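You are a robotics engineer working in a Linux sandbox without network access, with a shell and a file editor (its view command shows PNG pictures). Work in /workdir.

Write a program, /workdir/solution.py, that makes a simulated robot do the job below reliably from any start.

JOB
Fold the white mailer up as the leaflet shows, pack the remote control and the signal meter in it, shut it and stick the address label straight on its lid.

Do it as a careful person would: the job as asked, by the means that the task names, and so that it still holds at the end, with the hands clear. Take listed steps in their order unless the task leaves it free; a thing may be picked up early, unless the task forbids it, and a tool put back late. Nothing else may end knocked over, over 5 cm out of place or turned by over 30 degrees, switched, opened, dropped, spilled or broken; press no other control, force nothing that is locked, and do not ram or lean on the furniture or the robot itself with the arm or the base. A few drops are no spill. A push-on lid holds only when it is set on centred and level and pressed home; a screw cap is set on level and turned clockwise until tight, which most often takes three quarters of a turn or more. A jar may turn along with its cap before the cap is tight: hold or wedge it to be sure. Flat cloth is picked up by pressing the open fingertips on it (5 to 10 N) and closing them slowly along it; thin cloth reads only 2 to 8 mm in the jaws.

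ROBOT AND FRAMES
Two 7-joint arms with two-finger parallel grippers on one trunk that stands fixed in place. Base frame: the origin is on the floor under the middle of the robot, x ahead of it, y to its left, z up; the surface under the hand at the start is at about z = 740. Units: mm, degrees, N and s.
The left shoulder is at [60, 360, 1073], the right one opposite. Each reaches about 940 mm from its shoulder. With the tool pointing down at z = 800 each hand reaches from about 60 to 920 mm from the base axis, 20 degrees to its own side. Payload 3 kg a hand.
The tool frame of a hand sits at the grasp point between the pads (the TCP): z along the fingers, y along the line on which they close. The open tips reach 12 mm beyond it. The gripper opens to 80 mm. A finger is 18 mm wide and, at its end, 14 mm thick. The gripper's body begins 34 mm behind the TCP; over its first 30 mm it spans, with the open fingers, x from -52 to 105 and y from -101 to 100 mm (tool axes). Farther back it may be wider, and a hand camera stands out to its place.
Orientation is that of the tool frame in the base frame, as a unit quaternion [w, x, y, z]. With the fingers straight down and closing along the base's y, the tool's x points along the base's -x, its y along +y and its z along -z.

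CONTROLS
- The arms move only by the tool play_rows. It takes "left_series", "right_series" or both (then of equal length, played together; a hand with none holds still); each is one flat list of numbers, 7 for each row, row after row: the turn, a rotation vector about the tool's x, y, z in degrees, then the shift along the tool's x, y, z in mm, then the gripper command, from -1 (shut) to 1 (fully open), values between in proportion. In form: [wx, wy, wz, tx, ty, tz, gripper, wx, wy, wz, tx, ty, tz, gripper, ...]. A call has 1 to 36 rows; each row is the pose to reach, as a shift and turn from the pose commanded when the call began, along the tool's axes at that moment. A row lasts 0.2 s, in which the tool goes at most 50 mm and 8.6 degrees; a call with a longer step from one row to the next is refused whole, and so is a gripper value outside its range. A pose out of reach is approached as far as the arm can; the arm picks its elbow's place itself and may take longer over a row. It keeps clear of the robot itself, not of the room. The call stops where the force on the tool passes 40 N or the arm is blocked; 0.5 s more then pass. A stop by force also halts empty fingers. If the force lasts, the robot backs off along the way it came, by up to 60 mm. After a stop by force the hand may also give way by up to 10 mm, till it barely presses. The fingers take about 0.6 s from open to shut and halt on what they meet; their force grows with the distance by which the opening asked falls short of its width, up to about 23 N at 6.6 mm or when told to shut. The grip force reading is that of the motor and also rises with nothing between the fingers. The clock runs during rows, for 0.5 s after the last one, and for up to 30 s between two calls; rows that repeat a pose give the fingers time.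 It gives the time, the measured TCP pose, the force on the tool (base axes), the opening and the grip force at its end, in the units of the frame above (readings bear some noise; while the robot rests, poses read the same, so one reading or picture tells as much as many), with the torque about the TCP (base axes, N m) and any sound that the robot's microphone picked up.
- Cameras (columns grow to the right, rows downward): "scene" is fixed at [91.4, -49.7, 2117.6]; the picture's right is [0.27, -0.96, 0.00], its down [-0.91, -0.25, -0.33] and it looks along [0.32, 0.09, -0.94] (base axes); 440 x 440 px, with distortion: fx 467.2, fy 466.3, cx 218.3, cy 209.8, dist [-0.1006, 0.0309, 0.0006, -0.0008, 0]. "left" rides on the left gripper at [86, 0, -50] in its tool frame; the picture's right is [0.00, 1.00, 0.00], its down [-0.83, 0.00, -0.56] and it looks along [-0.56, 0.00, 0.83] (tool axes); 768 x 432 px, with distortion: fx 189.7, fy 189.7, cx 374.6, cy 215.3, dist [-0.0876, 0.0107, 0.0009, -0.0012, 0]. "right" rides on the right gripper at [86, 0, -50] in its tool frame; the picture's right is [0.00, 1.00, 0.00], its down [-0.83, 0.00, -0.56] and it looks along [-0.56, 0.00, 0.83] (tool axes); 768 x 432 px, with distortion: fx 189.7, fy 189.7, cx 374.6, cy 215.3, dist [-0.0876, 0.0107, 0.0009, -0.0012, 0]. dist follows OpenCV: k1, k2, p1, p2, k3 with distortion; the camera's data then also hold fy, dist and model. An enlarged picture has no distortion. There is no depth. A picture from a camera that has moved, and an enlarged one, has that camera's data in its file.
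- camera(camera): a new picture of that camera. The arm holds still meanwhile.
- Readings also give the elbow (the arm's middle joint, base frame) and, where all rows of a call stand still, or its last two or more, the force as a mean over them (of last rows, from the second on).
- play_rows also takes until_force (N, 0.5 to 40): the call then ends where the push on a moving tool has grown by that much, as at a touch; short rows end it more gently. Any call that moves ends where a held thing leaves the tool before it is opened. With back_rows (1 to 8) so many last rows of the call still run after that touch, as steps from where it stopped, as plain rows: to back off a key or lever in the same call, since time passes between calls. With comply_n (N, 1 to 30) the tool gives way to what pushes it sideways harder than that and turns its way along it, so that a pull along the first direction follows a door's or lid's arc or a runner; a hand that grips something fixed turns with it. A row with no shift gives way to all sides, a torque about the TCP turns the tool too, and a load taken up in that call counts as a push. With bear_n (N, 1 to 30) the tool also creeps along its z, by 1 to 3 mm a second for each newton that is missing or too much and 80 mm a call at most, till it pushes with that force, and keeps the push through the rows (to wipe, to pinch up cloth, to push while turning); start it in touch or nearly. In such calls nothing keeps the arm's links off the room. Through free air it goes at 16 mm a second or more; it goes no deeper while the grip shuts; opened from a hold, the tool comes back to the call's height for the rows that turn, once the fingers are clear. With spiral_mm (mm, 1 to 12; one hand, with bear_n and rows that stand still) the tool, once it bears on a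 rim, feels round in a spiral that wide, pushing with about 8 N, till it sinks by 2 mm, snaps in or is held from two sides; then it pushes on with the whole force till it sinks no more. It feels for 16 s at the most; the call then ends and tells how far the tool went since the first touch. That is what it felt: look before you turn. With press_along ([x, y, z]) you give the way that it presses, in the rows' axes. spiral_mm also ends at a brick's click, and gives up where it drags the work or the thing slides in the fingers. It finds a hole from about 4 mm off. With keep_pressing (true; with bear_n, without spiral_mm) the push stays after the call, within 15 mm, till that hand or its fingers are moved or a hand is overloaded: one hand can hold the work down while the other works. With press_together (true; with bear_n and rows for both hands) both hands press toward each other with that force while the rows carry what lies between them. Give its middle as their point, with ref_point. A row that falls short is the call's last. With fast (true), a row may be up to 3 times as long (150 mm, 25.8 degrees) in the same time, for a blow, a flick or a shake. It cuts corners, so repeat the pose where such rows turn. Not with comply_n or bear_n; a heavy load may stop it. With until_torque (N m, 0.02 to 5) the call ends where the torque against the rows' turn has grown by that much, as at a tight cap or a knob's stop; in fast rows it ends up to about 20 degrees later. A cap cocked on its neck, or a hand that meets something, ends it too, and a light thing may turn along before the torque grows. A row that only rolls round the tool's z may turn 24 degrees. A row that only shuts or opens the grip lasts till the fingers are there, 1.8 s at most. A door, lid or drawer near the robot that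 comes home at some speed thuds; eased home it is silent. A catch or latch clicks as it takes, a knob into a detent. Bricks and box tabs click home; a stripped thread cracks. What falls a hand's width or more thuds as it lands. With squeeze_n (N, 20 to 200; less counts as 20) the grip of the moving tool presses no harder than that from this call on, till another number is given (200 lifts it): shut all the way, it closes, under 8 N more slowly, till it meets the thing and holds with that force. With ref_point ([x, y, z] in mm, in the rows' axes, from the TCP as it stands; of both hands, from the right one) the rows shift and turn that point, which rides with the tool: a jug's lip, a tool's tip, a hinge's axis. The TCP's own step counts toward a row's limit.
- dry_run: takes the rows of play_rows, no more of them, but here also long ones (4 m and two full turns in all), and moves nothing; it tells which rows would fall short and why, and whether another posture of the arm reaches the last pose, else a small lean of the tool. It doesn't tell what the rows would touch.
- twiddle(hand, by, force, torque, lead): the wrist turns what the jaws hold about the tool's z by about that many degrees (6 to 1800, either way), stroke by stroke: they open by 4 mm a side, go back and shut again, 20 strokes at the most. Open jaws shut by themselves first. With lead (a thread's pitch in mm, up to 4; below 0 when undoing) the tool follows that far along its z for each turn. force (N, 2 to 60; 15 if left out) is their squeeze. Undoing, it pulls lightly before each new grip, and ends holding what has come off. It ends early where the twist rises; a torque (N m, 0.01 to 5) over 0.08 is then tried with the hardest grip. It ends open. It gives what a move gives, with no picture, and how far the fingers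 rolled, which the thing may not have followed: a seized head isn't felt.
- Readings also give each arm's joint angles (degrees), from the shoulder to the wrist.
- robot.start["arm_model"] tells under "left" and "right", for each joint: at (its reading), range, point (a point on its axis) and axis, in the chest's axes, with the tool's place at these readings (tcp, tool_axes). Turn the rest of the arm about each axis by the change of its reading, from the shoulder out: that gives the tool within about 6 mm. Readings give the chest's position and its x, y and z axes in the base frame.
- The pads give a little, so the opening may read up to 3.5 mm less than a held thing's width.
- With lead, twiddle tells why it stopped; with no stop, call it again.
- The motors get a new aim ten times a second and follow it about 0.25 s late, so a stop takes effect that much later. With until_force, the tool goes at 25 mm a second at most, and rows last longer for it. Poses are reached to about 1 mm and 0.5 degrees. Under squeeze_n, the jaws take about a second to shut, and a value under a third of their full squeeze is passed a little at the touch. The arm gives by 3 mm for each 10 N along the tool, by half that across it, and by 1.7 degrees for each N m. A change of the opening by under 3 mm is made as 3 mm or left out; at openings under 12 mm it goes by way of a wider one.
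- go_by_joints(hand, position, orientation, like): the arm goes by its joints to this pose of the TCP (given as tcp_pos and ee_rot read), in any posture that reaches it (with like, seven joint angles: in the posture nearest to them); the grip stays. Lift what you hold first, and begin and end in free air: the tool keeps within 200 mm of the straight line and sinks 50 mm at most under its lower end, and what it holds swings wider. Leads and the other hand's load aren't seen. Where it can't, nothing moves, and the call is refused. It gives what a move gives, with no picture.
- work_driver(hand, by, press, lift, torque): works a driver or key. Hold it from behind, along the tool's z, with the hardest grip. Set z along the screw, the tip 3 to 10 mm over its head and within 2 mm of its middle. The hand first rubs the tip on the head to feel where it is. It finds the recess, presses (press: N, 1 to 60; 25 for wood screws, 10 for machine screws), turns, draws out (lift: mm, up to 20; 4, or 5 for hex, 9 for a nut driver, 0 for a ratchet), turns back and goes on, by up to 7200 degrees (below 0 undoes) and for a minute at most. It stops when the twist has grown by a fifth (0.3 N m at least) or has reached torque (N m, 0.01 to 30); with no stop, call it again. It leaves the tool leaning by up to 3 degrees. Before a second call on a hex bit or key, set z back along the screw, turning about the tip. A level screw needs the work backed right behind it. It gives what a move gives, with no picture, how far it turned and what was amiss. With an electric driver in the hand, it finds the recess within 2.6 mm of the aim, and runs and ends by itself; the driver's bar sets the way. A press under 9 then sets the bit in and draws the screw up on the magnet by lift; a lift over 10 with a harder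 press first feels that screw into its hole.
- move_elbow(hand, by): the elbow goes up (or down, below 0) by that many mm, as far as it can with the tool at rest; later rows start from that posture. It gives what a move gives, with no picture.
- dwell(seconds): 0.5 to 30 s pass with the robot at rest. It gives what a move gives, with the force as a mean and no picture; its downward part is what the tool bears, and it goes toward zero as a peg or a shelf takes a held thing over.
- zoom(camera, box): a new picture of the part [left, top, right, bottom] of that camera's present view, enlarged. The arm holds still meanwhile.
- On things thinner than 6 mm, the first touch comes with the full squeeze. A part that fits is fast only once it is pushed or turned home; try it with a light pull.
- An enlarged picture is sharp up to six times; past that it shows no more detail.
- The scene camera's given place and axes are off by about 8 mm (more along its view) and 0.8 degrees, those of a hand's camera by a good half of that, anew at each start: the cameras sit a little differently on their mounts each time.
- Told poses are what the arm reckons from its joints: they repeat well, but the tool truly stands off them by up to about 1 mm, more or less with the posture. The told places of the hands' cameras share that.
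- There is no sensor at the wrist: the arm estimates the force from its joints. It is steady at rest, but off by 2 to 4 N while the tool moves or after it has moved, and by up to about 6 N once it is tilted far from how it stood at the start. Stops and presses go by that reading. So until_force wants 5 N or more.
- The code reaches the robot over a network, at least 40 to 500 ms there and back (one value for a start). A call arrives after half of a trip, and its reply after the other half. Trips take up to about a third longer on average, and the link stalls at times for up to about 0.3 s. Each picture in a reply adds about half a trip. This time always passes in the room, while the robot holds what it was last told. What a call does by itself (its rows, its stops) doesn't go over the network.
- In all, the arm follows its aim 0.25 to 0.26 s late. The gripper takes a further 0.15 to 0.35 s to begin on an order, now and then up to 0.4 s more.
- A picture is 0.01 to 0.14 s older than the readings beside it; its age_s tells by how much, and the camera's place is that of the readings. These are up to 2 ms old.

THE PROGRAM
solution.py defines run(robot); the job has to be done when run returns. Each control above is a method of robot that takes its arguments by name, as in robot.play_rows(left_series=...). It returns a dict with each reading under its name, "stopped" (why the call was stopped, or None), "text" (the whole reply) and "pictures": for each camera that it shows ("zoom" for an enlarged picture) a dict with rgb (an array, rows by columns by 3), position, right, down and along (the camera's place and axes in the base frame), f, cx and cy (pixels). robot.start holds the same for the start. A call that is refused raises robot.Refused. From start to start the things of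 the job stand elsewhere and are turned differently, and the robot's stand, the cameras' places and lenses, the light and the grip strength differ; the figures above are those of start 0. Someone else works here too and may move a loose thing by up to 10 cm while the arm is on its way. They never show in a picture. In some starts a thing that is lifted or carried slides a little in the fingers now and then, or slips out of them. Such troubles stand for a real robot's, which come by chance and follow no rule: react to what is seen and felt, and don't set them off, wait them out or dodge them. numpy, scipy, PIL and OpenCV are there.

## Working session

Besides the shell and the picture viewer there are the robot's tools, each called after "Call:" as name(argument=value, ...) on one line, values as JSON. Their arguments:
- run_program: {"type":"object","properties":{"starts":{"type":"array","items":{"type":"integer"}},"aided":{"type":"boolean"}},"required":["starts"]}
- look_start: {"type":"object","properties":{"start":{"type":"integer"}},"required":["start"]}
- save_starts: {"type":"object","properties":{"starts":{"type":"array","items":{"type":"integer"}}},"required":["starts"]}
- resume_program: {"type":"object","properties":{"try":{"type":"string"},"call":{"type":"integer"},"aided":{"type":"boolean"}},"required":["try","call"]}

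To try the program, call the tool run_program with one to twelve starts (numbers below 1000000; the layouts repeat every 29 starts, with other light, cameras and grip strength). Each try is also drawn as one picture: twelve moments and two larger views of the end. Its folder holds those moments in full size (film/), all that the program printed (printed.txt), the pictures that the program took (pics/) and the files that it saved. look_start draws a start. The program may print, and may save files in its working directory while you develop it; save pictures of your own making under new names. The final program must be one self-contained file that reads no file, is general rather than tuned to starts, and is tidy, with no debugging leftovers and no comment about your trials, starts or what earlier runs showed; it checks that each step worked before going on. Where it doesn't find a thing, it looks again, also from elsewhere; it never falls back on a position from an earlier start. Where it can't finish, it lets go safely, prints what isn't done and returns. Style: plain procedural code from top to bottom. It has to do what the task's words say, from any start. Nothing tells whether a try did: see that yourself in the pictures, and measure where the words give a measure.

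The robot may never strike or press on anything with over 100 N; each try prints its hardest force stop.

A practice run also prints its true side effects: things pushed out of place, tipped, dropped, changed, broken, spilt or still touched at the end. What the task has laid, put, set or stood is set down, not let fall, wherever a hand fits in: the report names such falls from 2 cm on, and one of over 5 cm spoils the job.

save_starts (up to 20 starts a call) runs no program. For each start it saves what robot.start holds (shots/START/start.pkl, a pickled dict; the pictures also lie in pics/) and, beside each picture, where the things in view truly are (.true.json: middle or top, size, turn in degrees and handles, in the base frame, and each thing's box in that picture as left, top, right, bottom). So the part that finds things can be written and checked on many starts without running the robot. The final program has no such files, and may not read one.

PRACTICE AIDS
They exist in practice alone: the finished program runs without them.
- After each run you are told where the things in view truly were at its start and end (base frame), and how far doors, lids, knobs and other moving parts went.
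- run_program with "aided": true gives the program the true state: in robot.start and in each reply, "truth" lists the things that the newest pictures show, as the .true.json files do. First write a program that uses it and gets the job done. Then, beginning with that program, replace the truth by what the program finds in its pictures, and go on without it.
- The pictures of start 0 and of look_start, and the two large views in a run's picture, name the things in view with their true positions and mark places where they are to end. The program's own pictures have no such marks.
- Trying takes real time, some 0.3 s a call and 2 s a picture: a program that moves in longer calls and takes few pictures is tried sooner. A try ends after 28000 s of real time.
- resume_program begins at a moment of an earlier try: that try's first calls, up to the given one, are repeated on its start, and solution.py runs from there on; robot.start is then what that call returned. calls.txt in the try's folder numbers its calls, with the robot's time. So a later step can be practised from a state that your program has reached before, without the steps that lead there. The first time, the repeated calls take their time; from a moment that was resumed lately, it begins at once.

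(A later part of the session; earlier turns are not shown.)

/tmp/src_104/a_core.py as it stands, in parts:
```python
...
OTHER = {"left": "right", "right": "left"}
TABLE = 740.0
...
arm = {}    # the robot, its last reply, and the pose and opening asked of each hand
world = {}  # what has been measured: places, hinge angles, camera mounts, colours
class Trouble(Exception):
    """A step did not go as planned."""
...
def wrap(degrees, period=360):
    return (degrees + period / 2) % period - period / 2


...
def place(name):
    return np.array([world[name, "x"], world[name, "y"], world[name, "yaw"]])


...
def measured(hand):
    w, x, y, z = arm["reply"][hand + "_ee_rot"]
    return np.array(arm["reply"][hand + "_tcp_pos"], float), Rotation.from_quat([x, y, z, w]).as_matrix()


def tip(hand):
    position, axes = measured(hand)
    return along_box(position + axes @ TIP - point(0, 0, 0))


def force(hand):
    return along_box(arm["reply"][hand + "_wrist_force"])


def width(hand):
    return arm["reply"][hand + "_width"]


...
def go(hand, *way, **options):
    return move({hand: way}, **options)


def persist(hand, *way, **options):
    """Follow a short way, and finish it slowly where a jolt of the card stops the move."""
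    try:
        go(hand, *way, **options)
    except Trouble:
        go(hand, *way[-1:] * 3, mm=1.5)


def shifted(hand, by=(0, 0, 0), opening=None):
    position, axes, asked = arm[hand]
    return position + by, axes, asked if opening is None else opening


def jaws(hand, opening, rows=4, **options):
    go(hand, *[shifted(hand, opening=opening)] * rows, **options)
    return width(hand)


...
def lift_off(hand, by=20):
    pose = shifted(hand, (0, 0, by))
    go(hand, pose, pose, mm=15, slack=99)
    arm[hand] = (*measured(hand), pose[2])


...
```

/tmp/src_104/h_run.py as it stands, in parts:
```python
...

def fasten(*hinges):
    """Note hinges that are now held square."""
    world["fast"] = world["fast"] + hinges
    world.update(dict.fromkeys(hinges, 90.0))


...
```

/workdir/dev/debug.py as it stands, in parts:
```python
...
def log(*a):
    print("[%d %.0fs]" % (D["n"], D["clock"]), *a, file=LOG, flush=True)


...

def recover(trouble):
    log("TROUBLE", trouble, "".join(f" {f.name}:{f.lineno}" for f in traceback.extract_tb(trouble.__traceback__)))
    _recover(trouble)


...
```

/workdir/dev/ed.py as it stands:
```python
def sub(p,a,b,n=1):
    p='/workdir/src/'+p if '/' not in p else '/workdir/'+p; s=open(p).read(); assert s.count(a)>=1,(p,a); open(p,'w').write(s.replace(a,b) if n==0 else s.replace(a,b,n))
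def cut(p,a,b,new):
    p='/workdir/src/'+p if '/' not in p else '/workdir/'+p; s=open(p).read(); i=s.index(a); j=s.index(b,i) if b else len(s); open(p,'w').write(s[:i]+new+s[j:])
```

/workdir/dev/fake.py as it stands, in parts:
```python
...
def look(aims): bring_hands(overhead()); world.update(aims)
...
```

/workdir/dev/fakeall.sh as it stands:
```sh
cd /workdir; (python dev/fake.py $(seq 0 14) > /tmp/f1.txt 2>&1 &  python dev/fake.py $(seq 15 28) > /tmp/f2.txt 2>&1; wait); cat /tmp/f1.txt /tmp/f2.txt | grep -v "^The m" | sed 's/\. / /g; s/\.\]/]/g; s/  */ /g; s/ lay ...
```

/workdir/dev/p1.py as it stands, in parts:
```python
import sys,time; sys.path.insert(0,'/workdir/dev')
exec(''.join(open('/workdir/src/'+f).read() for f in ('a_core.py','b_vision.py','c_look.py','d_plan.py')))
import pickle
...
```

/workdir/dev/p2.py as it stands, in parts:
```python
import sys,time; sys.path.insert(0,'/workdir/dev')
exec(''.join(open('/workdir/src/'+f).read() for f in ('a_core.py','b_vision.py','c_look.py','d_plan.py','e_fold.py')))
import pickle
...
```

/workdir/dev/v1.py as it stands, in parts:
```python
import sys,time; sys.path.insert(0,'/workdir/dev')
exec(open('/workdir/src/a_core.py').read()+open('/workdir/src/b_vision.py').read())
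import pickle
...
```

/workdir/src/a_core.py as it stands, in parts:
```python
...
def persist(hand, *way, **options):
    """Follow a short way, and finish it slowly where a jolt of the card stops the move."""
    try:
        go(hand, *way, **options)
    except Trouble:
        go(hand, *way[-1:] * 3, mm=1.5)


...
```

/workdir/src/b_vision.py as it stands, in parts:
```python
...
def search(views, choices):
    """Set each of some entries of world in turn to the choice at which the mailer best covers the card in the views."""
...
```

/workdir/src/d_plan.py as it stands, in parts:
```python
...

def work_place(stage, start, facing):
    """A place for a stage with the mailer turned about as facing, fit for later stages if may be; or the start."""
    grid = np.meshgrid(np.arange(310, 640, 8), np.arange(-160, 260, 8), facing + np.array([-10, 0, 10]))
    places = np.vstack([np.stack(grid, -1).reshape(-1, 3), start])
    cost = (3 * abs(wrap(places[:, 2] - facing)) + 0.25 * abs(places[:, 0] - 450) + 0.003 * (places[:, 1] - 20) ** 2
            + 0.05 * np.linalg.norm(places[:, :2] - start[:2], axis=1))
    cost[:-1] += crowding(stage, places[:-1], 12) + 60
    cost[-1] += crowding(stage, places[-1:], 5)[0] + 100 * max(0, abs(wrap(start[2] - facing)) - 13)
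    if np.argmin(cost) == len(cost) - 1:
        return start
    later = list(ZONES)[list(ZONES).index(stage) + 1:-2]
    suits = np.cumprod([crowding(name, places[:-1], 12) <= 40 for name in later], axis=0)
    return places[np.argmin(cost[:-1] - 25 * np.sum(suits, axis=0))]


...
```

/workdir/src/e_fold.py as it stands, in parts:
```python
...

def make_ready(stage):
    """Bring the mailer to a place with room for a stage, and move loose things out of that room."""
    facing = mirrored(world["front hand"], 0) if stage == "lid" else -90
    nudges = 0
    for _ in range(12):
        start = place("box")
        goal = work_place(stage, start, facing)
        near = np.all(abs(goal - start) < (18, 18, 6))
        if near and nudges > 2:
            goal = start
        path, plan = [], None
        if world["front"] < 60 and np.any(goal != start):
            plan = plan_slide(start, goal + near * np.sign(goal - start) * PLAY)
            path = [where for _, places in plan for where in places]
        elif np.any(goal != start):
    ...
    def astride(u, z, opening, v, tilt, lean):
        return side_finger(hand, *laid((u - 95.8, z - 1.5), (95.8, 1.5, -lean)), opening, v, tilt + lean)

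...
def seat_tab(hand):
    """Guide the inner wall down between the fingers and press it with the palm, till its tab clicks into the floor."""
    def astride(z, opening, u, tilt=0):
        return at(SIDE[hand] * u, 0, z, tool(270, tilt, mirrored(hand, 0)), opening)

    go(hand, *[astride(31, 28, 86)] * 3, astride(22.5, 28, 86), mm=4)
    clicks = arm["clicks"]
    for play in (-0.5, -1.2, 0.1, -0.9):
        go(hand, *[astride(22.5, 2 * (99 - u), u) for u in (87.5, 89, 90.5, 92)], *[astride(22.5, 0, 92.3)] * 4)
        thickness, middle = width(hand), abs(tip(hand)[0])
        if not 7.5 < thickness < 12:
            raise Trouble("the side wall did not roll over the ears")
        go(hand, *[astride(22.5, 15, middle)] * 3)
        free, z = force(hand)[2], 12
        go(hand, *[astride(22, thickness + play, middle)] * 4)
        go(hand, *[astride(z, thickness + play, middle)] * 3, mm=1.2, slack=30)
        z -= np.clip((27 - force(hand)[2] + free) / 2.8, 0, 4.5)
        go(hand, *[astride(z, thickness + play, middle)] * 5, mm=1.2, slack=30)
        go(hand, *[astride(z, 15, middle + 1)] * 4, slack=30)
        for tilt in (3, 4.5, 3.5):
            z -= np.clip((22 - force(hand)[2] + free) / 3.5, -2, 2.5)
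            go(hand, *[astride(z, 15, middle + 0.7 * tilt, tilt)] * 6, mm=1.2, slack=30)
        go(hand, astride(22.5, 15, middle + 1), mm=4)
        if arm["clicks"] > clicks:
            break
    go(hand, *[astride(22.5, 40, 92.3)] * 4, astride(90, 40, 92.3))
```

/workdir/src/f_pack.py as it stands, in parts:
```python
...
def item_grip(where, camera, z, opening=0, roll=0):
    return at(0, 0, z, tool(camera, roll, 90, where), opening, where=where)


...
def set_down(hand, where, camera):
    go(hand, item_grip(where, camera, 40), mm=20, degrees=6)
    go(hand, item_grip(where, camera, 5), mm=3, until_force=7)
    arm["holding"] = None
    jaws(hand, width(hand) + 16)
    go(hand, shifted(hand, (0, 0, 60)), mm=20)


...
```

```bash
cd /workdir && cat > /tmp/t.py <<'E'
import re,glob
for d in sorted(glob.glob('/workdir/runs/1*_start*')+glob.glob('/workdir/runs/09[5-9]*_start*')):
    try: L=open(d+'/log.txt').read()
    except: continue
    m=re.search(r'step 1 .*?(step 2 |END cpu)',L,re.S)
    if not m: continue
    s=m.group(0)
    wp=re.findall(r'front \[.*?\] -> (\[.*?\])',s)
    lines=s.split('\n')
    k=[i for i,l in enumerate(lines) if 'play pry_up' in l]
    if not k: continue
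    l=lines[k[0]]; h=l.split('|')[1].split()[0]
    b=[x for x in lines[:k[0]] if 'go_b' in x and '| '+h+' [' in x][-1]
    hd=[x for x in lines[:k[0]] if 'play bear' in x][-1]
    q=lambda x: re.sub(' +',' ',re.search(r'q(\[.*?\])',x).group(1))
    print(d.split('/')[-1],re.sub(' +',' ',wp[-1]),h,q(b),q(l),q(hd),'TROUBLE' if re.search('TROUBLE.*raise_front',s) else '')
E
python /tmp/t.py
```

```text
100_start0 [458.7 -10.6 -79.3] l [ 78 -6 -21 159 44 9 -65] [ 81 30 -20 136 113 16 -124] [ 10 36 26 129 30 12 -100] 
100_start12 [407.6 47.6 268.2] r [ 85 -8 -22 161 43 9 -68] [ 92 30 -24 138 114 19 -127] [ 64 30 -24 135 89 28 -132] TROUBLE
100_start2 [526.4 139. -88.7] r [ 26 13 27 136 27 18 -64] [ 31 40 24 126 21 0 -65] [ -6 35 26 130 31 13 -104] 
100_start22 [445.3 -23.4 -88.9] l [ 94 -10 -40 162 33 9 -66] [ 106 35 -42 141 111 31 -123] [ 5 35 32 136 34 3 -96] TROUBLE
100_start23 [432.9 84.8 -87.8] r [ 73 -1 -12 152 49 15 -77] [ 70 30 -5 132 101 12 -125] [ 43 28 -8 136 84 21 -133] 
100_start3 [470.2 64.3 -87.9] r [ 61 -1 -6 151 48 18 -82] [ 57 30 3 132 94 10 -126] [ 4 34 27 134 44 6 -105] 
100_start4 [ 436.6 -36.8 -100.9] l [ 79 -9 -28 159 41 19 -88] [ 102 34 -43 142 104 35 -133] [ 34 30 6 132 86 11 -124] 
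100_start5 [388.5 16.5 -92.2] r [ 87 -15 -26 168 34 6 -60] [ 115 34 -44 145 119 29 -124] [ 72 32 -27 134 92 28 -130] 
100_start7 [434.3 48.2 -86.5] r [ 86 -7 -29 158 44 14 -78] [ 89 30 -26 138 106 23 -129] [ 3 34 33 138 50 1 -106] 
100_start8 [432.1 15. -91.1] r [ 80 -10 -24 163 42 11 -74] [ 105 33 -41 142 112 30 -126] [ 9 35 30 135 42 3 -100] 
102_start16 [ 436.2 -110.8 -92.2] l [ 19 2 42 149 44 14 -72] [ 28 37 34 139 32 -11 -72] [ 41 27 -9 137 84 22 -135] 
102_start17 [449.3 16.6 -88.3] r [ 86 -10 -34 161 38 14 -76] [ 126 56 -63 144 115 55 -117] [ 6 36 30 134 33 2 -91] 
102_start18 [378.3 100.1 -93.6] r [101 -2 -30 155 43 7 -58] [ 97 33 -22 132 112 15 -115] [ 61 26 -23 143 92 27 -142] 
102_start19 [408.4 -30.9 -87.6] l [ 86 -10 -25 163 41 8 -66] [ 97 30 -30 141 115 22 -127] [ 22 30 19 135 70 9 -123] 
102_start21 [455.2 31.9 -92.7] r [ 86 -6 -30 157 43 12 -74] [ 101 35 -39 138 108 29 -121] [ 5 36 30 134 31 6 -95] 
102_start24 [440.5 113.2 -93.8] r [ 32 4 31 148 38 11 -60] [ 34 38 30 137 32 -12 -64] [ 15 28 15 138 65 15 -130] 
102_start27 [400.5 23.3 -92. ] r [ 87 -12 -26 166 37 7 -63] [ 106 31 -38 143 116 26 -126] [ 25 30 19 135 73 8 -124] 
102_start4 [406. 15.2 -91.8] r [ 85 -13 -26 166 37 8 -65] [ 105 31 -38 144 116 26 -127] [ 32 30 12 133 75 12 -124] 
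104_start18 [378.3 100.2 -93.7] r [103 -2 -32 155 42 7 -56] [ 98 33 -22 132 112 15 -115] [ 61 26 -23 143 93 28 -142] 
104_start24 [448.2 112.4 -92.1] r [ 31 4 30 147 40 12 -65] [ 32 38 30 136 34 -10 -68] [ 12 28 17 137 64 14 -128] 
104_start27 [399.4 23.9 -92.1] r [ 88 -13 -27 166 36 7 -63] [ 107 32 -38 143 117 26 -125] [ 24 30 19 135 72 8 -124] 
104_start59 [395.1 -28. -91.6] l [ 88 -14 -27 167 36 7 -65] [ 113 33 -43 145 116 29 -125] [ 47 28 -2 136 89 16 -131] TROUBLE
104_start64 [430.7 23.4 -87.7] r [ 92 -12 -39 163 33 11 -71] [ 106 34 -43 142 110 32 -127] [ 8 34 31 136 49 2 -104] 
104_start7 [439.4 47.8 -88.1] r [ 88 -6 -31 157 44 14 -77] [ 88 30 -25 138 106 22 -127] [ 4 34 31 137 47 2 -106] 
104_start71 [444. 115.1 -97.8] r [ 31 6 32 147 29 8 -48] [ 40 36 23 137 19 -12 -45] [ 12 28 16 137 58 16 -128] TROUBLE
104_start73 [430.8 15.2 267.5] r [ 80 -10 -23 162 44 10 -73] [ 116 40 -50 143 114 36 -120] [ 6 36 32 136 33 3 -95] 
104_start78 [439. 32.7 -87.5] r [ 88 -9 -34 160 40 13 -77] [ 92 30 -31 140 107 25 -129] [ 8 34 30 135 49 2 -104] 
104_start86 [438.1 47.9 -92.3] r [ 91 -6 -32 157 44 11 -71] [ 90 31 -26 136 109 21 -124] [ 3 34 31 137 40 4 -104] 
107_start103 [ 436.2 -111.8 -92.3] l [ 21 2 41 149 43 14 -72] [ 28 38 34 139 33 -11 -73] [ 41 27 -10 137 84 22 -135] 
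107_start7 [440.3 48.9 -88.1] r [ 82 -6 -25 157 44 14 -77] [ 82 29 -20 137 106 20 -129] [ 4 34 32 137 46 2 -105] 
107_start71 [453.5 105.9 268.9] r [ 24 4 37 148 39 13 -66] [ 30 37 30 138 30 -10 -67] [ 9 30 21 137 59 11 -123] 
107_start78 [437.2 32.7 -88.2] r [ 90 -9 -35 160 39 12 -75] [ 94 31 -32 140 108 25 -128] [ 8 34 30 135 50 3 -106] 
107_start86 [435.1 48.3 266.1] r [ 92 -5 -32 157 44 10 -69] [ 96 33 -31 136 110 22 -121] [ 1 34 33 138 34 4 -100] 
107_start90 [477. 64.2 -88.4] r [ 52 0 2 150 48 18 -82] [ 76 32 -17 132 97 19 -122] [ 1 35 30 134 34 6 -98] 
107_start99 [530.6 254.2 257.7] r [ 60 27 1 113 16 20 -32] [ 57 50 5 101 16 9 -33] [ -13 33 19 129 27 26 -124] 
108_start116 [458.1 -11.6 -79.1] l [ 77 -6 -20 158 44 9 -65] [ 81 30 -19 136 113 16 -124] [ 10 36 26 129 30 12 -100] 
108_start118 [526.5 138.1 -88.6] r [ 24 13 29 136 27 18 -65] [ 30 40 24 126 20 0 -65] [ -5 35 25 130 32 13 -104] 
108_start120 [ 438. -11.2 -101.1] l [ 80 -13 -33 163 34 19 -86] [ -2 39 53 149 60 -13 -121] [ 8 36 33 136 47 -4 -94] TROUBLE
108_start121 [ 384.9 57.3 -101.4] r [ 88 -5 -19 160 33 3 -42] [ 94 32 -20 134 120 12 -119] [ 46 26 -6 138 79 22 -136] 
108_start125 [391.1 55. -91.5] r [ 90 -8 -25 161 42 8 -65] [ 98 30 -27 139 115 20 -125] [ 52 27 -11 138 89 21 -135] 
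108_start126 [479. 112.2 -88.1] r [ 23 6 33 144 37 16 -71] [ 28 38 30 134 30 -6 -73] [ -7 34 32 137 35 6 -103] 
108_start127 [ 470. 184. -100.] r [ 57 15 6 132 25 13 -42] [ 51 41 14 121 26 -2 -47] [ 1 28 17 137 48 19 -130] 
108_start130 [387.5 -63.9 -91.2] l [ 89 -8 -23 161 44 9 -69] [ 94 29 -24 139 113 19 -127] [ 59 27 -17 139 94 23 -136] 
108_start95 [442.2 13.5 -90.1] r [ 92 -12 -39 163 34 11 -71] [ 123 49 -59 144 114 48 -118] [ 6 36 31 134 32 2 -91] 
108_start99 [406.5 23.1 -92. ] r [ 86 -12 -26 165 38 8 -65] [ 102 31 -34 142 116 24 -127] [ 7 34 33 138 47 1 -105] 
```

```bash
cd /workdir && dev/L 108_start116 "^\[29[5-9] " "END" 210 | head -12; echo; dev/L 108_start127 "^\[329 " "END" 210 | head -10; echo;  dev/L 108_start130 "^\[338 " "^\[345 " 210; echo; dev/L 108_start99 "^\[350 " "^\[355 " 210; echo; dev/L 108_start95 "^\[406 " "^\[412 " 210
```

```text
[295] seat_tab:1388 | r [86 -0.1 22.2] F[1.3 -0.8 1.3] w28.4 q[45 25 -6 138 8 17 32] rt=65 ri=93 box@[-0 -1.9 2]0
[296] seat_tab:1391 | r [92.7 0.5 22.3] F[1.8 0.9 1.8] w9.2 q[44 25 -6 139 8 17 31] rt=68 ri=112
[297] seat_tab:1395 | r [92.5 0.4 22.3] F[0.2 0.6 2] w15.5 q[44 25 -6 139 8 16 31] rt=66 ri=108
[298] seat_tab:1397 | r [92.7 0.5 22.2] F[1.1 1.3 1.9] w9.2 q[44 25 -6 139 8 17 31] ri=113
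[299] seat_tab:1398 | r [92.6 0.8 18.2] F[2.1 0.8 -0.4] w9.2 q[44 25 -6 139 8 16 31] STOP row 11 (right hand): passed its limit at 40 N rt=69 ri=111
[299] TROUBLE a move was stopped: stopped in row 11 (right hand): the force on the tool passed its limit at 40 N (the readings are from after the stop); the commanded pose is now the measured one achieve:1847 <
[300] lift_off:228 | r [88.7 -3.9 152.5] F[1 3 -7] w21.8 q[47 5 -9 140 -5 37 43] STOP row 12 (right hand): passed its limit at 47 N lfe=82 lo=21 lt=6 rt=60 ri=119 box@[31 -0.8 83]-4t37
[305] recover:1832 | l [-70.8 0.8 150.4] F[0.6 0 1.6] w39.9 q[-48 6 81 150 -8 20 -25] lfe=26 box@[17.9 33.1 160]-7t15
[306] lift_off:228 | l [-74.5 1 195.4] F[-0.1 -0.3 -2.8] w39.9 q[-81 14 112 148 -21 30 -14] box@[9.9 34.1 179]-8t8
[306] END cpu 20.286251934

[329] seat_tab:1391 | r [92.2 0.2 22] F[1.2 1 3.1] w9.2 q[50 29 -7 131 10 21 45] ri=112
[330] seat_tab:1395 | r [92 0.2 22] F[1.5 1.5 3.2] w15.4 q[50 29 -7 131 10 21 45] rt=66 ri=109
[331] seat_tab:1397 | r [91.9 0.1 21.9] F[2.6 1.7 2.9] w9.2 q[50 29 -7 131 10 21 45] ri=113
[332] seat_tab:1398 | r [91.4 0.4 21.8] F[7.9 -2.7 26.2] w9.2 q[50 29 -7 131 10 20 44] rbe=90 ro=90
[333] seat_tab:1400 | r [91.6 0.6 18.5] F[5.2 1 2.9] w9.2 q[50 29 -8 131 10 20 45] STOP row 5 (right hand): passed its limit at 44 N rt=69 ri=111
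[333] TROUBLE a move was stopped: stopped in row 5 (right hand): the force on the tool passed its limit at 44 N (the readings are from after the stop); the commanded pose is now the measured one achieve:1847 <l
[334] lift_off:228 | r [89.1 -3.8 146] F[5.5 2.7 -3.1] w21.3 q[55 12 -12 131 -1 39 55] STOP row 12 (right hand): passed its limit at 50 N front=92 lo=22 lt=6 rt=61 ri=118 box@[29.1 -0.9 79]-4t36
[336] recover:1832 | r [87.6 -5.6 170.8] F[1.1 1.8 -0.1] w46.7 q[56 10 -11 129 -6 46 60] front=85 lfe=78 ro=86 rt=50 ri=89 box@[38.9 0.8 91]-6t40
[337] lift_off:228 | r [86.2 -8.1 190.2] F[3.2 1.9 2.7] w46.7 q[55 8 -11 129 -4 46 57] front=84 li=5 rfe=87 rbe=86 ro=76 rt=43 ri=74
[338] recover:1832 | l [-47.1 -44.4 58.6] F[-0.4 0.6 -2.6] w27.0 q[-34 27 52 153 -12 6 -77] back=77 lo=9 lt=1 li=1 rt=41 ri=70 box@[27 4.8 1]-4

[338] seat_tab:1391 | r [92.1 0.2 22.3] F[1.6 1.5 0.8] w9.4 q[44 24 -6 140 9 16 30] ro=90 ri=111
[339] seat_tab:1395 | r [91.9 0.1 22.2] F[-1 0.8 0.5] w15.5 q[44 24 -6 140 9 16 30] ri=108
[340] seat_tab:1397 | r [92.2 0.2 21.9] F[0.2 0.7 0.5] w9.0 q[44 24 -6 140 9 16 30] ri=113
[341] seat_tab:1398 | r [91.7 0.7 21.8] F[4.6 -4.3 24.9] w9.4 q[44 24 -6 140 9 16 30] 
[342] seat_tab:1400 | r [91.5 0.9 21.4] F[4.9 -5.1 27.2] w9.4 q[44 24 -6 140 9 16 30] back=81
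[343] seat_tab:1401 | r [91.8 0.5 18] F[-0.6 -0.6 0.2] w15.5 q[44 25 -6 140 9 15 30] STOP row 3 (right hand): passed its limit at 48 N rt=70 ri=105
[343] TROUBLE a move was stopped: stopped in row 3 (right hand): the force on the tool passed its limit at 48 N (the readings are from after the stop); the commanded pose is now the measured one achieve:1847 <l
[344] lift_off:228 | r [91.9 1.3 187.9] F[0.7 -0.2 -1.3] w15.1 q[46 0 -10 141 0 40 37] lo=2 rfe=86 rt=42 ri=66 box@[0.9 -1.2 4]0t2
[345] recover:1832 | l [-64.2 -53 37.5] F[-1.5 0.4 -0.6] w27.0 q[-8 25 39 155 -4 -3 -59] box@[0.9 -1.2 1]0

[350] seat_tab:1395 | r [92.2 -0.1 22.5] F[-2.9 -2.8 -1.5] w15.5 q[49 26 -9 137 12 18 30] rt=66 ri=108
[351] seat_tab:1397 | r [92.6 -0 22.3] F[-1.7 -2.1 -1.5] w9.2 q[49 26 -8 137 12 18 30] ri=113
[352] seat_tab:1398 | r [91.8 0.7 22.1] F[2.1 -8.8 21.8] w9.2 q[49 26 -8 137 12 17 30] rbe=90 ro=90
[353] seat_tab:1400 | r [91.5 1 22] F[2.7 -7.6 24.7] w9.2 q[49 26 -8 137 12 17 30] 
[354] seat_tab:1401 | r [91.6 0.4 18.2] F[-2.9 -2.2 1] w15.3 q[49 26 -8 137 12 17 30] STOP row 3 (right hand): passed its limit at 62 N rt=68 ri=106
[354] TROUBLE a move was stopped: stopped in row 3 (right hand): the force on the tool passed its limit at 62 N (the readings are from after the stop); the commanded pose is now the measured one achieve:1847 <l
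[355] lift_off:228 | r [92.1 0.8 187.1] F[-1.7 -1.9 -1.4] w15.2 q[53 2 -14 138 0 40 39] lo=2 rt=42 ri=67 box@[2.1 -0.4 5]1t2

[406] seat_tab:1395 | l [-92.5 -0.3 24.4] F[0.9 -0.6 -1.2] w15.2 q[40 22 -5 144 8 14 27] 
[407] seat_tab:1397 | l [-92.4 0.1 22.7] F[1.5 -1.1 0.2] w9.9 q[40 22 -5 144 8 14 26] lt=69
[408] seat_tab:1398 | l [-92.1 0.7 17.8] F[-1.9 -3.3 17] w10.1 q[40 23 -5 143 8 13 26] 
[409] seat_tab:1400 | l [-91.9 1 17.7] F[-1.2 -5.1 24.5] w10.1 q[40 23 -5 143 8 13 26] 
[410] seat_tab:1401 | l [-91.7 0.8 15.8] F[-0.3 -0.5 2.3] w15.2 q[40 24 -5 143 8 13 27] click STOP row 3 (left hand): passed its limit at 40 N lt=93 li=86
[410] TROUBLE a move was stopped: stopped in row 3 (left hand): the force on the tool passed its limit at 40 N (the readings are from after the stop); the commanded pose is now the measured one achieve:1847 <la
[411] lift_off:228 | l [-91.7 0.6 187.3] F[1 -0.3 -0.6] w15.2 q[42 -3 -9 144 -1 38 33] 
[412] recover:1832 | r [63.6 -53 37.7] F[1.3 1 0.6] w26.9 q[-1 26 35 152 -13 -3 -46] 
```

```bash
cd /workdir && python - <<'E'
exec(open('dev/ed.py').read())
cut('e_fold.py','    for play in (-0.5, -1.2','        if arm["clicks"] > clicks','''    for play in (0.2, -0.2, 0.5, -0.6):
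        go(hand, *[astride(22.5, 2 * (99 - u), u) for u in (87.5, 89, 90.5, 92)], *[astride(22.5, 0, 92.3)] * 4)
        thickness, middle = width(hand), abs(tip(hand)[0])
        if not 7.5 < thickness < 12:
            raise Trouble("the side wall did not roll over the ears")
        for gap in thickness + play - 0.35 * np.arange(4):
            go(hand, *[astride(20.5, 15, middle)] * 3)
            free, z = force(hand)[2], 12
            if jaws(hand, gap) < thickness + 0.6:
                break
        persist(hand, *[astride(z, gap, middle)] * 3, mm=1.2, slack=30)
        z -= np.clip((25 - force(hand)[2] + free) / 2.8, 0, 4.5)
        persist(hand, *[astride(z, gap, middle)] * 5, mm=1.2, slack=30)
        persist(hand, *[astride(z + 1, 15, middle + 1)] * 4, slack=30)
        for tilt in (3, 4.5, 3.5):
            z -= np.clip((22 - force(hand)[2] + free) / 3.5, -2, 2.5)
            persist(hand, *[astride(z + 1, 15, middle + 0.7 * tilt, tilt)] * 6, mm=1.2, slack=30)
        go(hand, astride(22.5, 15, middle + 1), mm=4)
''')
sub('a_core.py','go(hand, *way[-1:] * 3, mm=1.5)','go(hand, *way[-1:] * 3, **{**options, "mm": 1.2})')
cut('h_run.py','def recover','def fasten','''def let_go(hand):
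    """Lay down or release whatever a hand may hold, and take it up."""
    if arm["holding"] and arm["holding"][0] == hand:
        _, where, camera = arm["holding"]
        go(hand, shifted(hand, (0, 0, TABLE + 150 - arm[hand][0][2])), item_grip(where, camera, 135), mm=20)
        set_down(hand, where, camera)
    if arm[hand][0][2] < TABLE + 180:
        if 0.8 < width(hand) < 14 or width(hand) > arm[hand][2] + 2:
            jaws(hand, width(hand) + (24 if width(hand) < 30 else 6), slack=99)
        lift_off(hand, TABLE + 200 - arm[hand][0][2])


def recover(trouble):
    """Get both hands clear, first the one that was at work."""
    print("Trouble:", trouble)
    for hand in (arm["busy"], OTHER[arm["busy"]], arm["busy"]):
        try:
            let_go(hand)
        except (Trouble, arm["robot"].Refused) as more:
            print("Trouble:", more)
        arm[hand] = (*measured(hand), arm[hand][2])
    arm["holding"] = None


def achieve(what, step, done, stage=None, **aims):
    """Do a step and look at the result: twice if need be, then twice more with the mailer in another place.

    The aims are the angles at which the step should leave some hinges.
    """
    for attempt in range(4):
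        if stage:
            make_ready(stage, [place("box")] if attempt == 2 else [])
        try:
            step()
        except (Trouble, arm["robot"].Refused) as trouble:
            recover(trouble)
        look(aims)
        if done():
            return
    raise Trouble(what + " failed")


''')
sub('e_fold.py','def make_ready(stage):','def make_ready(stage, shunned=()):')
sub('e_fold.py','''        start = place("box")
        goal = work_place(stage, start, facing)''','''        start = np.append(place("box")[:2], facing + wrap(world["box", "yaw"] - facing))
        goal = work_place(stage, start, facing, shunned)''')
sub('d_plan.py','def work_place(stage, start, facing):','def work_place(stage, start, facing, shunned):')
sub('d_plan.py','''            + 0.05 * np.linalg.norm(places[:, :2] - start[:2], axis=1))''','''            + 0.05 * np.linalg.norm(places[:, :2] - start[:2], axis=1)
            + sum(150 * (np.linalg.norm(places[:, :2] - where[:2], axis=1) < 40) for where in shunned))''')
E
grep -n "work_place\|make_ready\|recover" dev/debug.py dev/fake.py src/g_label.py; cat src/g_label.py
```

```text
dev/debug.py:140:traced("work_place", lambda r, s, start, f: f"{s} {start} -> {r}")
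dev/debug.py:144:_achieve, _run, _recover = achieve, run, recover
dev/debug.py:147:def recover(trouble):
dev/debug.py:149:    _recover(trouble)
dev/fake.py:16:        k=(fr[0] if fr[0]!='make_ready' or len(fr)<2 else fr[1])+':'+kind; s.notes[k]=max(s.notes.get(k,0),round(val))
dev/fake.py:73:def recover(t): fake.notes['TROUBLE '+str(t)]=1; rise()


# ---------------------------------------------------------------- the label

LABEL_U = 22  # the leaflet shows the label this far to the right of the lid's middle
LABEL_GRIPS = ((36, 0), (38, -15), (38, 15), (41, -30), (41, 30), (45, 0), (45, -45), (45, 45),
               (54, 0), (54, -25), (54, 25), (54, -45), (54, 45))


def solve_joints(hand, pose, joints):
    """Joint angles near the given ones that reach a pose well inside their ranges, or None."""
    low, high = np.array(arm["robot"].start["arm_model"][hand]["range"]).T + [[9], [-9]]
    for _ in range(40):
        position, axes, pivots, directions = forward(hand, joints)
        error = np.append((pose[0] - position) / 300, cv2.Rodrigues(pose[1] @ axes.T)[0])
        if abs(error).max() < 0.004:
            return joints
        slopes = np.hstack([np.cross(directions, position - pivots) / 300, directions]).T
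        for _ in range(2):
            step = np.degrees(slopes.T @ np.linalg.solve(slopes @ slopes.T + 0.003 * np.eye(6), error))
            slopes[:, ((joints <= low) & (step < 0)) | ((joints >= high) & (step > 0))] = 0
        joints = np.clip(joints + step * min(1, 25 / (abs(step).max() + 1e-9)), low, high)
    return None


def posture_for(hand, poses):
    """The posture at the first of some poses from which the arm passes them all most easily, and that ease."""
    low, high = np.array(arm["robot"].start["arm_model"][hand]["range"]).T
    best = (-np.inf, None)
    for wrist in (-110, -50, 50, 110):
        for roll in (-135, 45):
            path = [np.array([natural_joints(hand, *poses[0][:2])[0], 20, 0, 135, wrist, 50, roll], float)]
            for pose in poses:
                path.append(None if path[-1] is None else solve_joints(hand, pose, path[-1]))
            if path[-1] is None:
                continue
            path = np.array(path[1:])
            pivots = np.array([forward(hand, joints)[2] for joints in path])
            ease = min(30, (path - low).min() * 1.5, (high - path).min() * 1.5, path[:, 5].min(),
                       45 - abs(np.diff(path, axis=0)).max(), (pivots[:, 3, 2].min() - 1080) / 4,
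                       (pivots[:, 4:, 0].min() - 170) / 2, (pivots[:, 4:, 2].min() - TABLE - 120) / 2,
                       (np.linalg.norm(pivots - SHOULDER[OTHER[hand]], axis=-1).min() - 250) / 2)
            if ease > best[0]:
                best = (ease, path[0])
    return best


def label_grip(where, grip, u, v, z, opening=0):
    """Jaws above and below the end of a label, which slopes down from them along v; the hand is skewed in its plane."""
    slope, skew, flip = grip
    axes = spin(where[2]) @ turn((1, 0, 0), -slope) @ spin(skew) @ np.array([(-flip, 0, 0), (0, 0, 1), (0, flip, 0)])
    return at(u, v, z, axes, opening, where=where)


def peel_poses(grip):
    """Coming round the label's free end; shutting while the lower finger lifts that end in its arc; peeling it off."""
    slope = grip[0]

    def off(spot, back, up, opening=0):
        v, z = spot + back * unit(180 - slope) + (up + opening / 2) * unit(90 - slope)
        return label_grip(place("label"), grip, 0, v, z, opening)

    lifts = np.linspace(-7 / unit(slope)[0], 28 * unit(slope + 4)[1], 15)
    ends = [(-14 - np.sqrt(28 ** 2 - max(lift, 0) ** 2), 75 + lift) for lift in lifts]
    return ([off(ends[0], back, up, 56) for back, up in ((75, 55), (25, 0), (-15, 0))],
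            [off(end, -15, 0, opening) for end, opening in zip(ends, np.linspace(56, 0, 15))],
            [off((-22, 77), back, up) for back, up in ((14, 4), (25, 12), (40, 34), (90, 70))])


def laying_poses(grip, u=LABEL_U, length=65):
    """Far edge on the lid, then down in an arc round that edge."""
    arc = [(44, 61) + (length - 0.5) * unit(180 - angle) for angle in range(grip[0] + 8, 19, -3)]
    return [label_grip(place("box"), grip, u, v, z) for v, z in [arc[0] + (0, 70), *arc, (45.5 - length, 73.5)]]


def showing_pose(grip):
    return label_grip(place("box"), grip, 0, -120, 170)


def choose_label_grip(hands, laying):
    """The hand, the grip and the postures that suit the feeder best and, if laying, the lid as well."""
    top = heights(("box", "leaflet") if laying else ("leaflet",))
    best = (-np.inf, None)
    for hand in hands:
        for slope, skew in LABEL_GRIPS:
            penalty = abs(skew) / 8 + (slope - 36) / 2 + 6 * (SIDE[hand] * world["label", "y"] > 0)
            for flip in (1, -1):
                grip = (slope, skew, flip)
                near, _, away = peel_poses(grip)
                ways = [near + away[2:]]
                if laying:
                    lay = laying_poses(grip)
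                    ways.append([showing_pose(grip), lay[1], lay[-1], label_grip(place("box"), grip, LABEL_U, -75, 78)])
                if 30 - penalty > best[0] and not any(intrusion(top, pose) for pose in near):
                    eases, postures = zip(*(posture_for(hand, way) for way in ways))
                    if min(eases) - penalty > best[0]:
                        best = (min(eases) - penalty, (hand, grip, postures))
    if best[1] is None:
        raise Trouble("the label is out of reach")
    return best[1]


def measure_label():
    for _ in range(3):
        x, y, _ = place("label")
        bring_hands({"left": aside("left"), "right": watching("right", np.clip(x - 50, 370, 640), y, 270)})
        moved = relocate("right", "label")
        if moved < 20:
            return
        if moved == np.inf:
            search_for("label")
    raise Trouble("the label was not found")


def take_label(hand):
    """Peel the label off the feeder and hold it up in front of the box. Gives the grip."""
    measure_label()
    _, grip, (taking, showing) = choose_label_grip([hand], True)
    near, shut, away = peel_poses(grip)
    other = OTHER[hand]
    travel(other, watching(other, 420, SIDE[hand] * 470, 400))
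    travel(hand, near[0], taking)
    go(hand, *near[:2], mm=20)
    go(hand, near[2], mm=6)
    persist(hand, *shut, *shut[-1:] * 4)
    persist(hand, *away[:3], mm=4)
    go(hand, away[3], shifted(hand, away[3][0] - away[2][0] + (0, 0, 50)), mm=15)
    travel(hand, showing_pose(grip), showing)
    return grip


def label_in_hand(hand, grip):
    """See from the other hand how the label lies in the jaws: its skew, its offset sideways and its free length."""
    other, yaw = OTHER[hand], world["box", "yaw"]
    axes = spin(yaw) @ turn((1, 0, 0), -grip[0] - 4)
    jaws_at = point(0, -120, 170)
    middle = jaws_at + 23 * axes[:, 1]
    feeder = place("label")
    set_place("label", (*middle[:2], yaw))
    world["label", "rise"], world["label", "roll"] = middle[2] - TABLE - 75, -grip[0] - 4.0
    pose = at(0, 120, 330, tool(90), 80, CAMERA)
    travel(other, pose)
    go(other, pose, pose)
    tally = fit_edges([close_view(other, "label")], "label", {**loose("label", 6, 4), ("label", "roll"): 2})
    offset = (point(0, 0, 75 + world["label", "rise"], place("label")) - jaws_at) @ axes
    skew = grip[1] + wrap(yaw - world["label", "yaw"]) * unit(grip[0])[0]
    set_place("label", feeder)
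    world["label", "rise"] = world["label", "roll"] = 0.0
    if share(tally) < 0.4:
        raise Trouble("the label is not in the fingers")
    return skew, offset[0], 42 + offset[1]


def lay_label(hand):
    """Lay the far end on the lid, pin it with the other hand, and draw the finger out from under the near end."""
    other, grip = OTHER[hand], take_label(hand)
    skew, sideways, length = label_in_hand(hand, grip)
    grip, u, box = (grip[0], skew, grip[2]), LABEL_U - sideways, place("box")
    presser = leaning(90, 45)
    go(other, lowest_at(LABEL_U, 90, 120, presser, 20))
    poses = laying_poses(grip, u, length)
    go(hand, poses[0])
    go(hand, poses[1], mm=12)
    go(hand, *poses[2:], mm=4)
    go(other, lowest_at(LABEL_U, 31, 75, presser, 20), mm=12)
    go(other, lowest_at(LABEL_U, 31, 57, presser, 20), mm=3)
    go(hand, *[label_grip(box, grip, u, 45.5 - length + part / 4, 73.5 + part / 3, part) for part in (4, 8, 12, 12)])
    go(hand, label_grip(box, grip, u, -72, 77.5, 12), mm=2)
    go(hand, label_grip(box, grip, u, -120, 170, 12), mm=20)
    go(other, lowest_at(LABEL_U, 31, 75, presser, 20), mm=6)


def press_label(hand):
    """Dab the label down from its far end to its near end."""
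    axes = tool(270)
    bring_hands({OTHER[hand]: aside(OTHER[hand]), hand: at(LABEL_U, 30, 170, axes, 30)})
    go(hand, at(LABEL_U, 30, 75, axes, 30), mm=25)
    for v in (32, 16, 0, -16, -32):
        for opening in (0, 30):
            go(hand, shifted(hand, (0, 0, 5)), *[at(LABEL_U, v, 66, axes, opening)] * 2, mm=18)
            go(hand, at(LABEL_U, v, 54, axes, opening), mm=2, until_force=8)
    go(hand, at(LABEL_U, -32, 150, axes, 0), mm=20)


def label_is_on():
    """Whether the label's print shows where it belongs on the lid."""
    spots = point(0, 0, 0) + filled([(rectangle(LABEL_U - 24, LABEL_U + 24, -36, 36), 61)]) @ spin(world["box", "yaw"]).T
    view = close_view("right", "box")
    low, high = np.int32(project(view, spots).min(axis=0)), np.int32(project(view, spots).max(axis=0))
    patch = view["tones"][low[1]:high[1], low[0]:high[0], 1]
    return np.mean(patch < 0.7 * np.percentile(patch, 80)) > 0.04
```

```bash
cd /workdir && dev/L 108_start95 "^\[4[4-9] " "^\[53 " 230; dev/L 108_start99 "^\[69 " "^\[73 " 330;  dev/L 108_start116 "^\[14[2-9] " "^\[149 " 230
```

```text
[46] == relocate cpu 0.5 remote moved 6.8 [604.1 196.3 -9.2] remote err uv[-1.2 0.5] yaw -0.2 (age 0)
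[47] pick_up:1447 | l [-333.9 243.5 75.3] F[-0.1 0.1 -0.9] w80.0 q[20 26 -4 123 2 31 6] 
[49] == relocate cpu 0.5 remote moved 0.4 [604 195.9 -9.1] remote err uv[-1.1 0.9] yaw -0.1 (age 0)
[50] pick_up:1456 | l [-334.2 243.5 32.6] F[0.1 -0.2 1.8] w62.1 q[20 32 -3 122 3 26 6] remote@[-379.8 263.4 8]-101
[51] pick_up:1457 | l [-334.5 243.6 15.8] F[-0.3 -0.7 2.4] w62.1 q[20 34 -3 121 3 25 6] STOP row 6 (left hand): changed by as much as was asked; the com 
[51] TROUBLE a finger came down on something by the remote make_ready:1154 park:1494 pick_up:1458
[52] lift_off:228 | l [-335.8 243.6 187.5] F[1 -1.1 -2] w62.1 q[20 13 -4 122 1 44 7] 
[69] slide_blank:1102 | l [-79.1 -114.9 0.9] F[0.6 0 1.6] w0.0 q[19 25 0 144 0 10 19] | r [101.8 189.4 2.1] F[4.3 -1.6 -1.5] w0.0 q[30 22 3 152 -8 6 41] box@[23.9 25.2 2]27
[70] slide_blank:1102 | l [36.2 -130.5 1.6] F[-0.6 -11.9 2.6] w0.0 q[30 19 -1 161 2 0 26] | r [29.5 217.7 1.3] F[0.3 10.1 -1.5] w0.0 q[24 27 3 140 -8 13 34] box@[50.2 47.8 2]53
[71] slide_blank:1102 | l [63.3 -118.7 3.4] F[0.9 -3.3 -0.3] w7.0 q[34 18 0 163 4 -1 30] | r [29.5 213.5 1.5] F[1.1 0.7 -1.4] w0.0 q[24 27 4 140 -8 13 35] STOP row 11 (left hand): passed its limit at 44 N box@[62.3 46.4 2]57
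[71] TROUBLE a move was stopped: stopped in row 11 (left hand): the force on the tool passed its limit at 44 N (the readings are from after the stop); the commanded pose is now the measured one make_ready:1156 slide_blank:1102 move:162
[72] lift_off:228 | r [29.7 212.5 187.9] F[2.2 -1.9 -1.9] w0.0 q[21 -2 9 142 0 39 29] box@[60.2 50.1 2]57
[73] lift_off:228 | l [64.2 -118.7 187.2] F[1.6 0.7 -1.1] w0.0 q[36 -24 -4 166 -3 38 34] 
[142] hold_down:1186 | l [-48 -14.4 6.9] F[0.9 1.8 3.3] w79.9 q[79 36 -36 153 -11 -23 52] front=82
[143] bear:223 | l [-48 -14.5 6.5] F[-3.4 -0.5 29.5] w79.9 q[79 36 -36 153 -10 -23 52] 
[144] bear:223 | l [-47.9 -14.4 6.5] F[-1.7 -2.5 26.7] w79.9 q[79 36 -36 153 -10 -23 52] 
[145] raise_back_wall:1281 | r [84.6 136.2 61.8] F[2.6 1.8 1.6] w36.0 q[31 26 -1 126 1 28 41] 
[146] raise_back_wall:1282 | r [84.8 136.1 5.6] F[1.9 1.2 1.7] w36.0 q[31 34 0 124 1 22 41] 
[147] pinch_card:1113 | r [85.1 136.1 5.9] F[1 0.4 2] w3.0 q[31 34 0 124 1 23 41] STOP row 1 (left hand): passed its limit at 40 N 
[147] TROUBLE a move was stopped: stopped in row 1 (left hand): the force on the tool passed its limit at 40 N (the readings are from after the stop); the commanded pose is now the measured one achieve:1847 raise_back_wall:1283 pi
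[148] recover:1832 | r [85 136.1 5.9] F[1.1 0.3 1.9] w27.1 q[31 34 0 124 1 22 41] 
[149] lift_off:228 | r [84.7 135.5 188] F[0.9 1.4 -0.4] w27.1 q[31 11 0 125 0 44 41] 
```

```bash
cd /workdir && python - <<'E'
exec(open('dev/ed.py').read())
sub('e_fold.py','''        persist(hand, *[astride(z + 1, 15, middle + 1)] * 4, slack=30)''','''        z += 1
        persist(hand, *[astride(z, 15, middle + 1)] * 4, slack=30)''')
sub('e_fold.py','astride(z + 1, 15, middle + 0.7 * tilt, tilt)','astride(z, 15, middle + 0.7 * tilt, tilt)')
sub('dev/debug.py','lambda r, s, start, f: ','lambda r, s, start, f, sh: ')
E
grep -n "achieve" dev/debug.py dev/fake.py | head; bash dev/fakeall.sh 2>&1 | tail -8; python mk.py joints=1
```

```text
dev/debug.py:16:        "go", "move", "<lambda>", "achieve", "fold_box", "run", "fill_box", "shut_box", "label_box", "jaws", "travel", "by_joints", "call",
dev/debug.py:17:        "where_am_i", "_achieve", "<module>", "_run", "wait", "wrapped") and "solution" in f.filename]
dev/debug.py:144:_achieve, _run, _recover = achieve, run, recover
dev/debug.py:152:def achieve(what, *a, **kw):
dev/debug.py:165:    _achieve(what, *a, **kw)
dev/fake.py:14:        fr=[f.name for f in traceback.extract_stack() if f.filename=='sol' and f.name not in('go','move','<lambda>','achieve','fold_box','run','fill_box','shut_box','label_box','jaws','travel','bring_hands','bear','rise')]
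11 t=971 [470 184 -100] [470 80 -100] ROLLl=[ 470 80 -100] right (36, 0, -1)=2 [518 168 0] right (45, 0, 1)=2 press_label:arms=6
```

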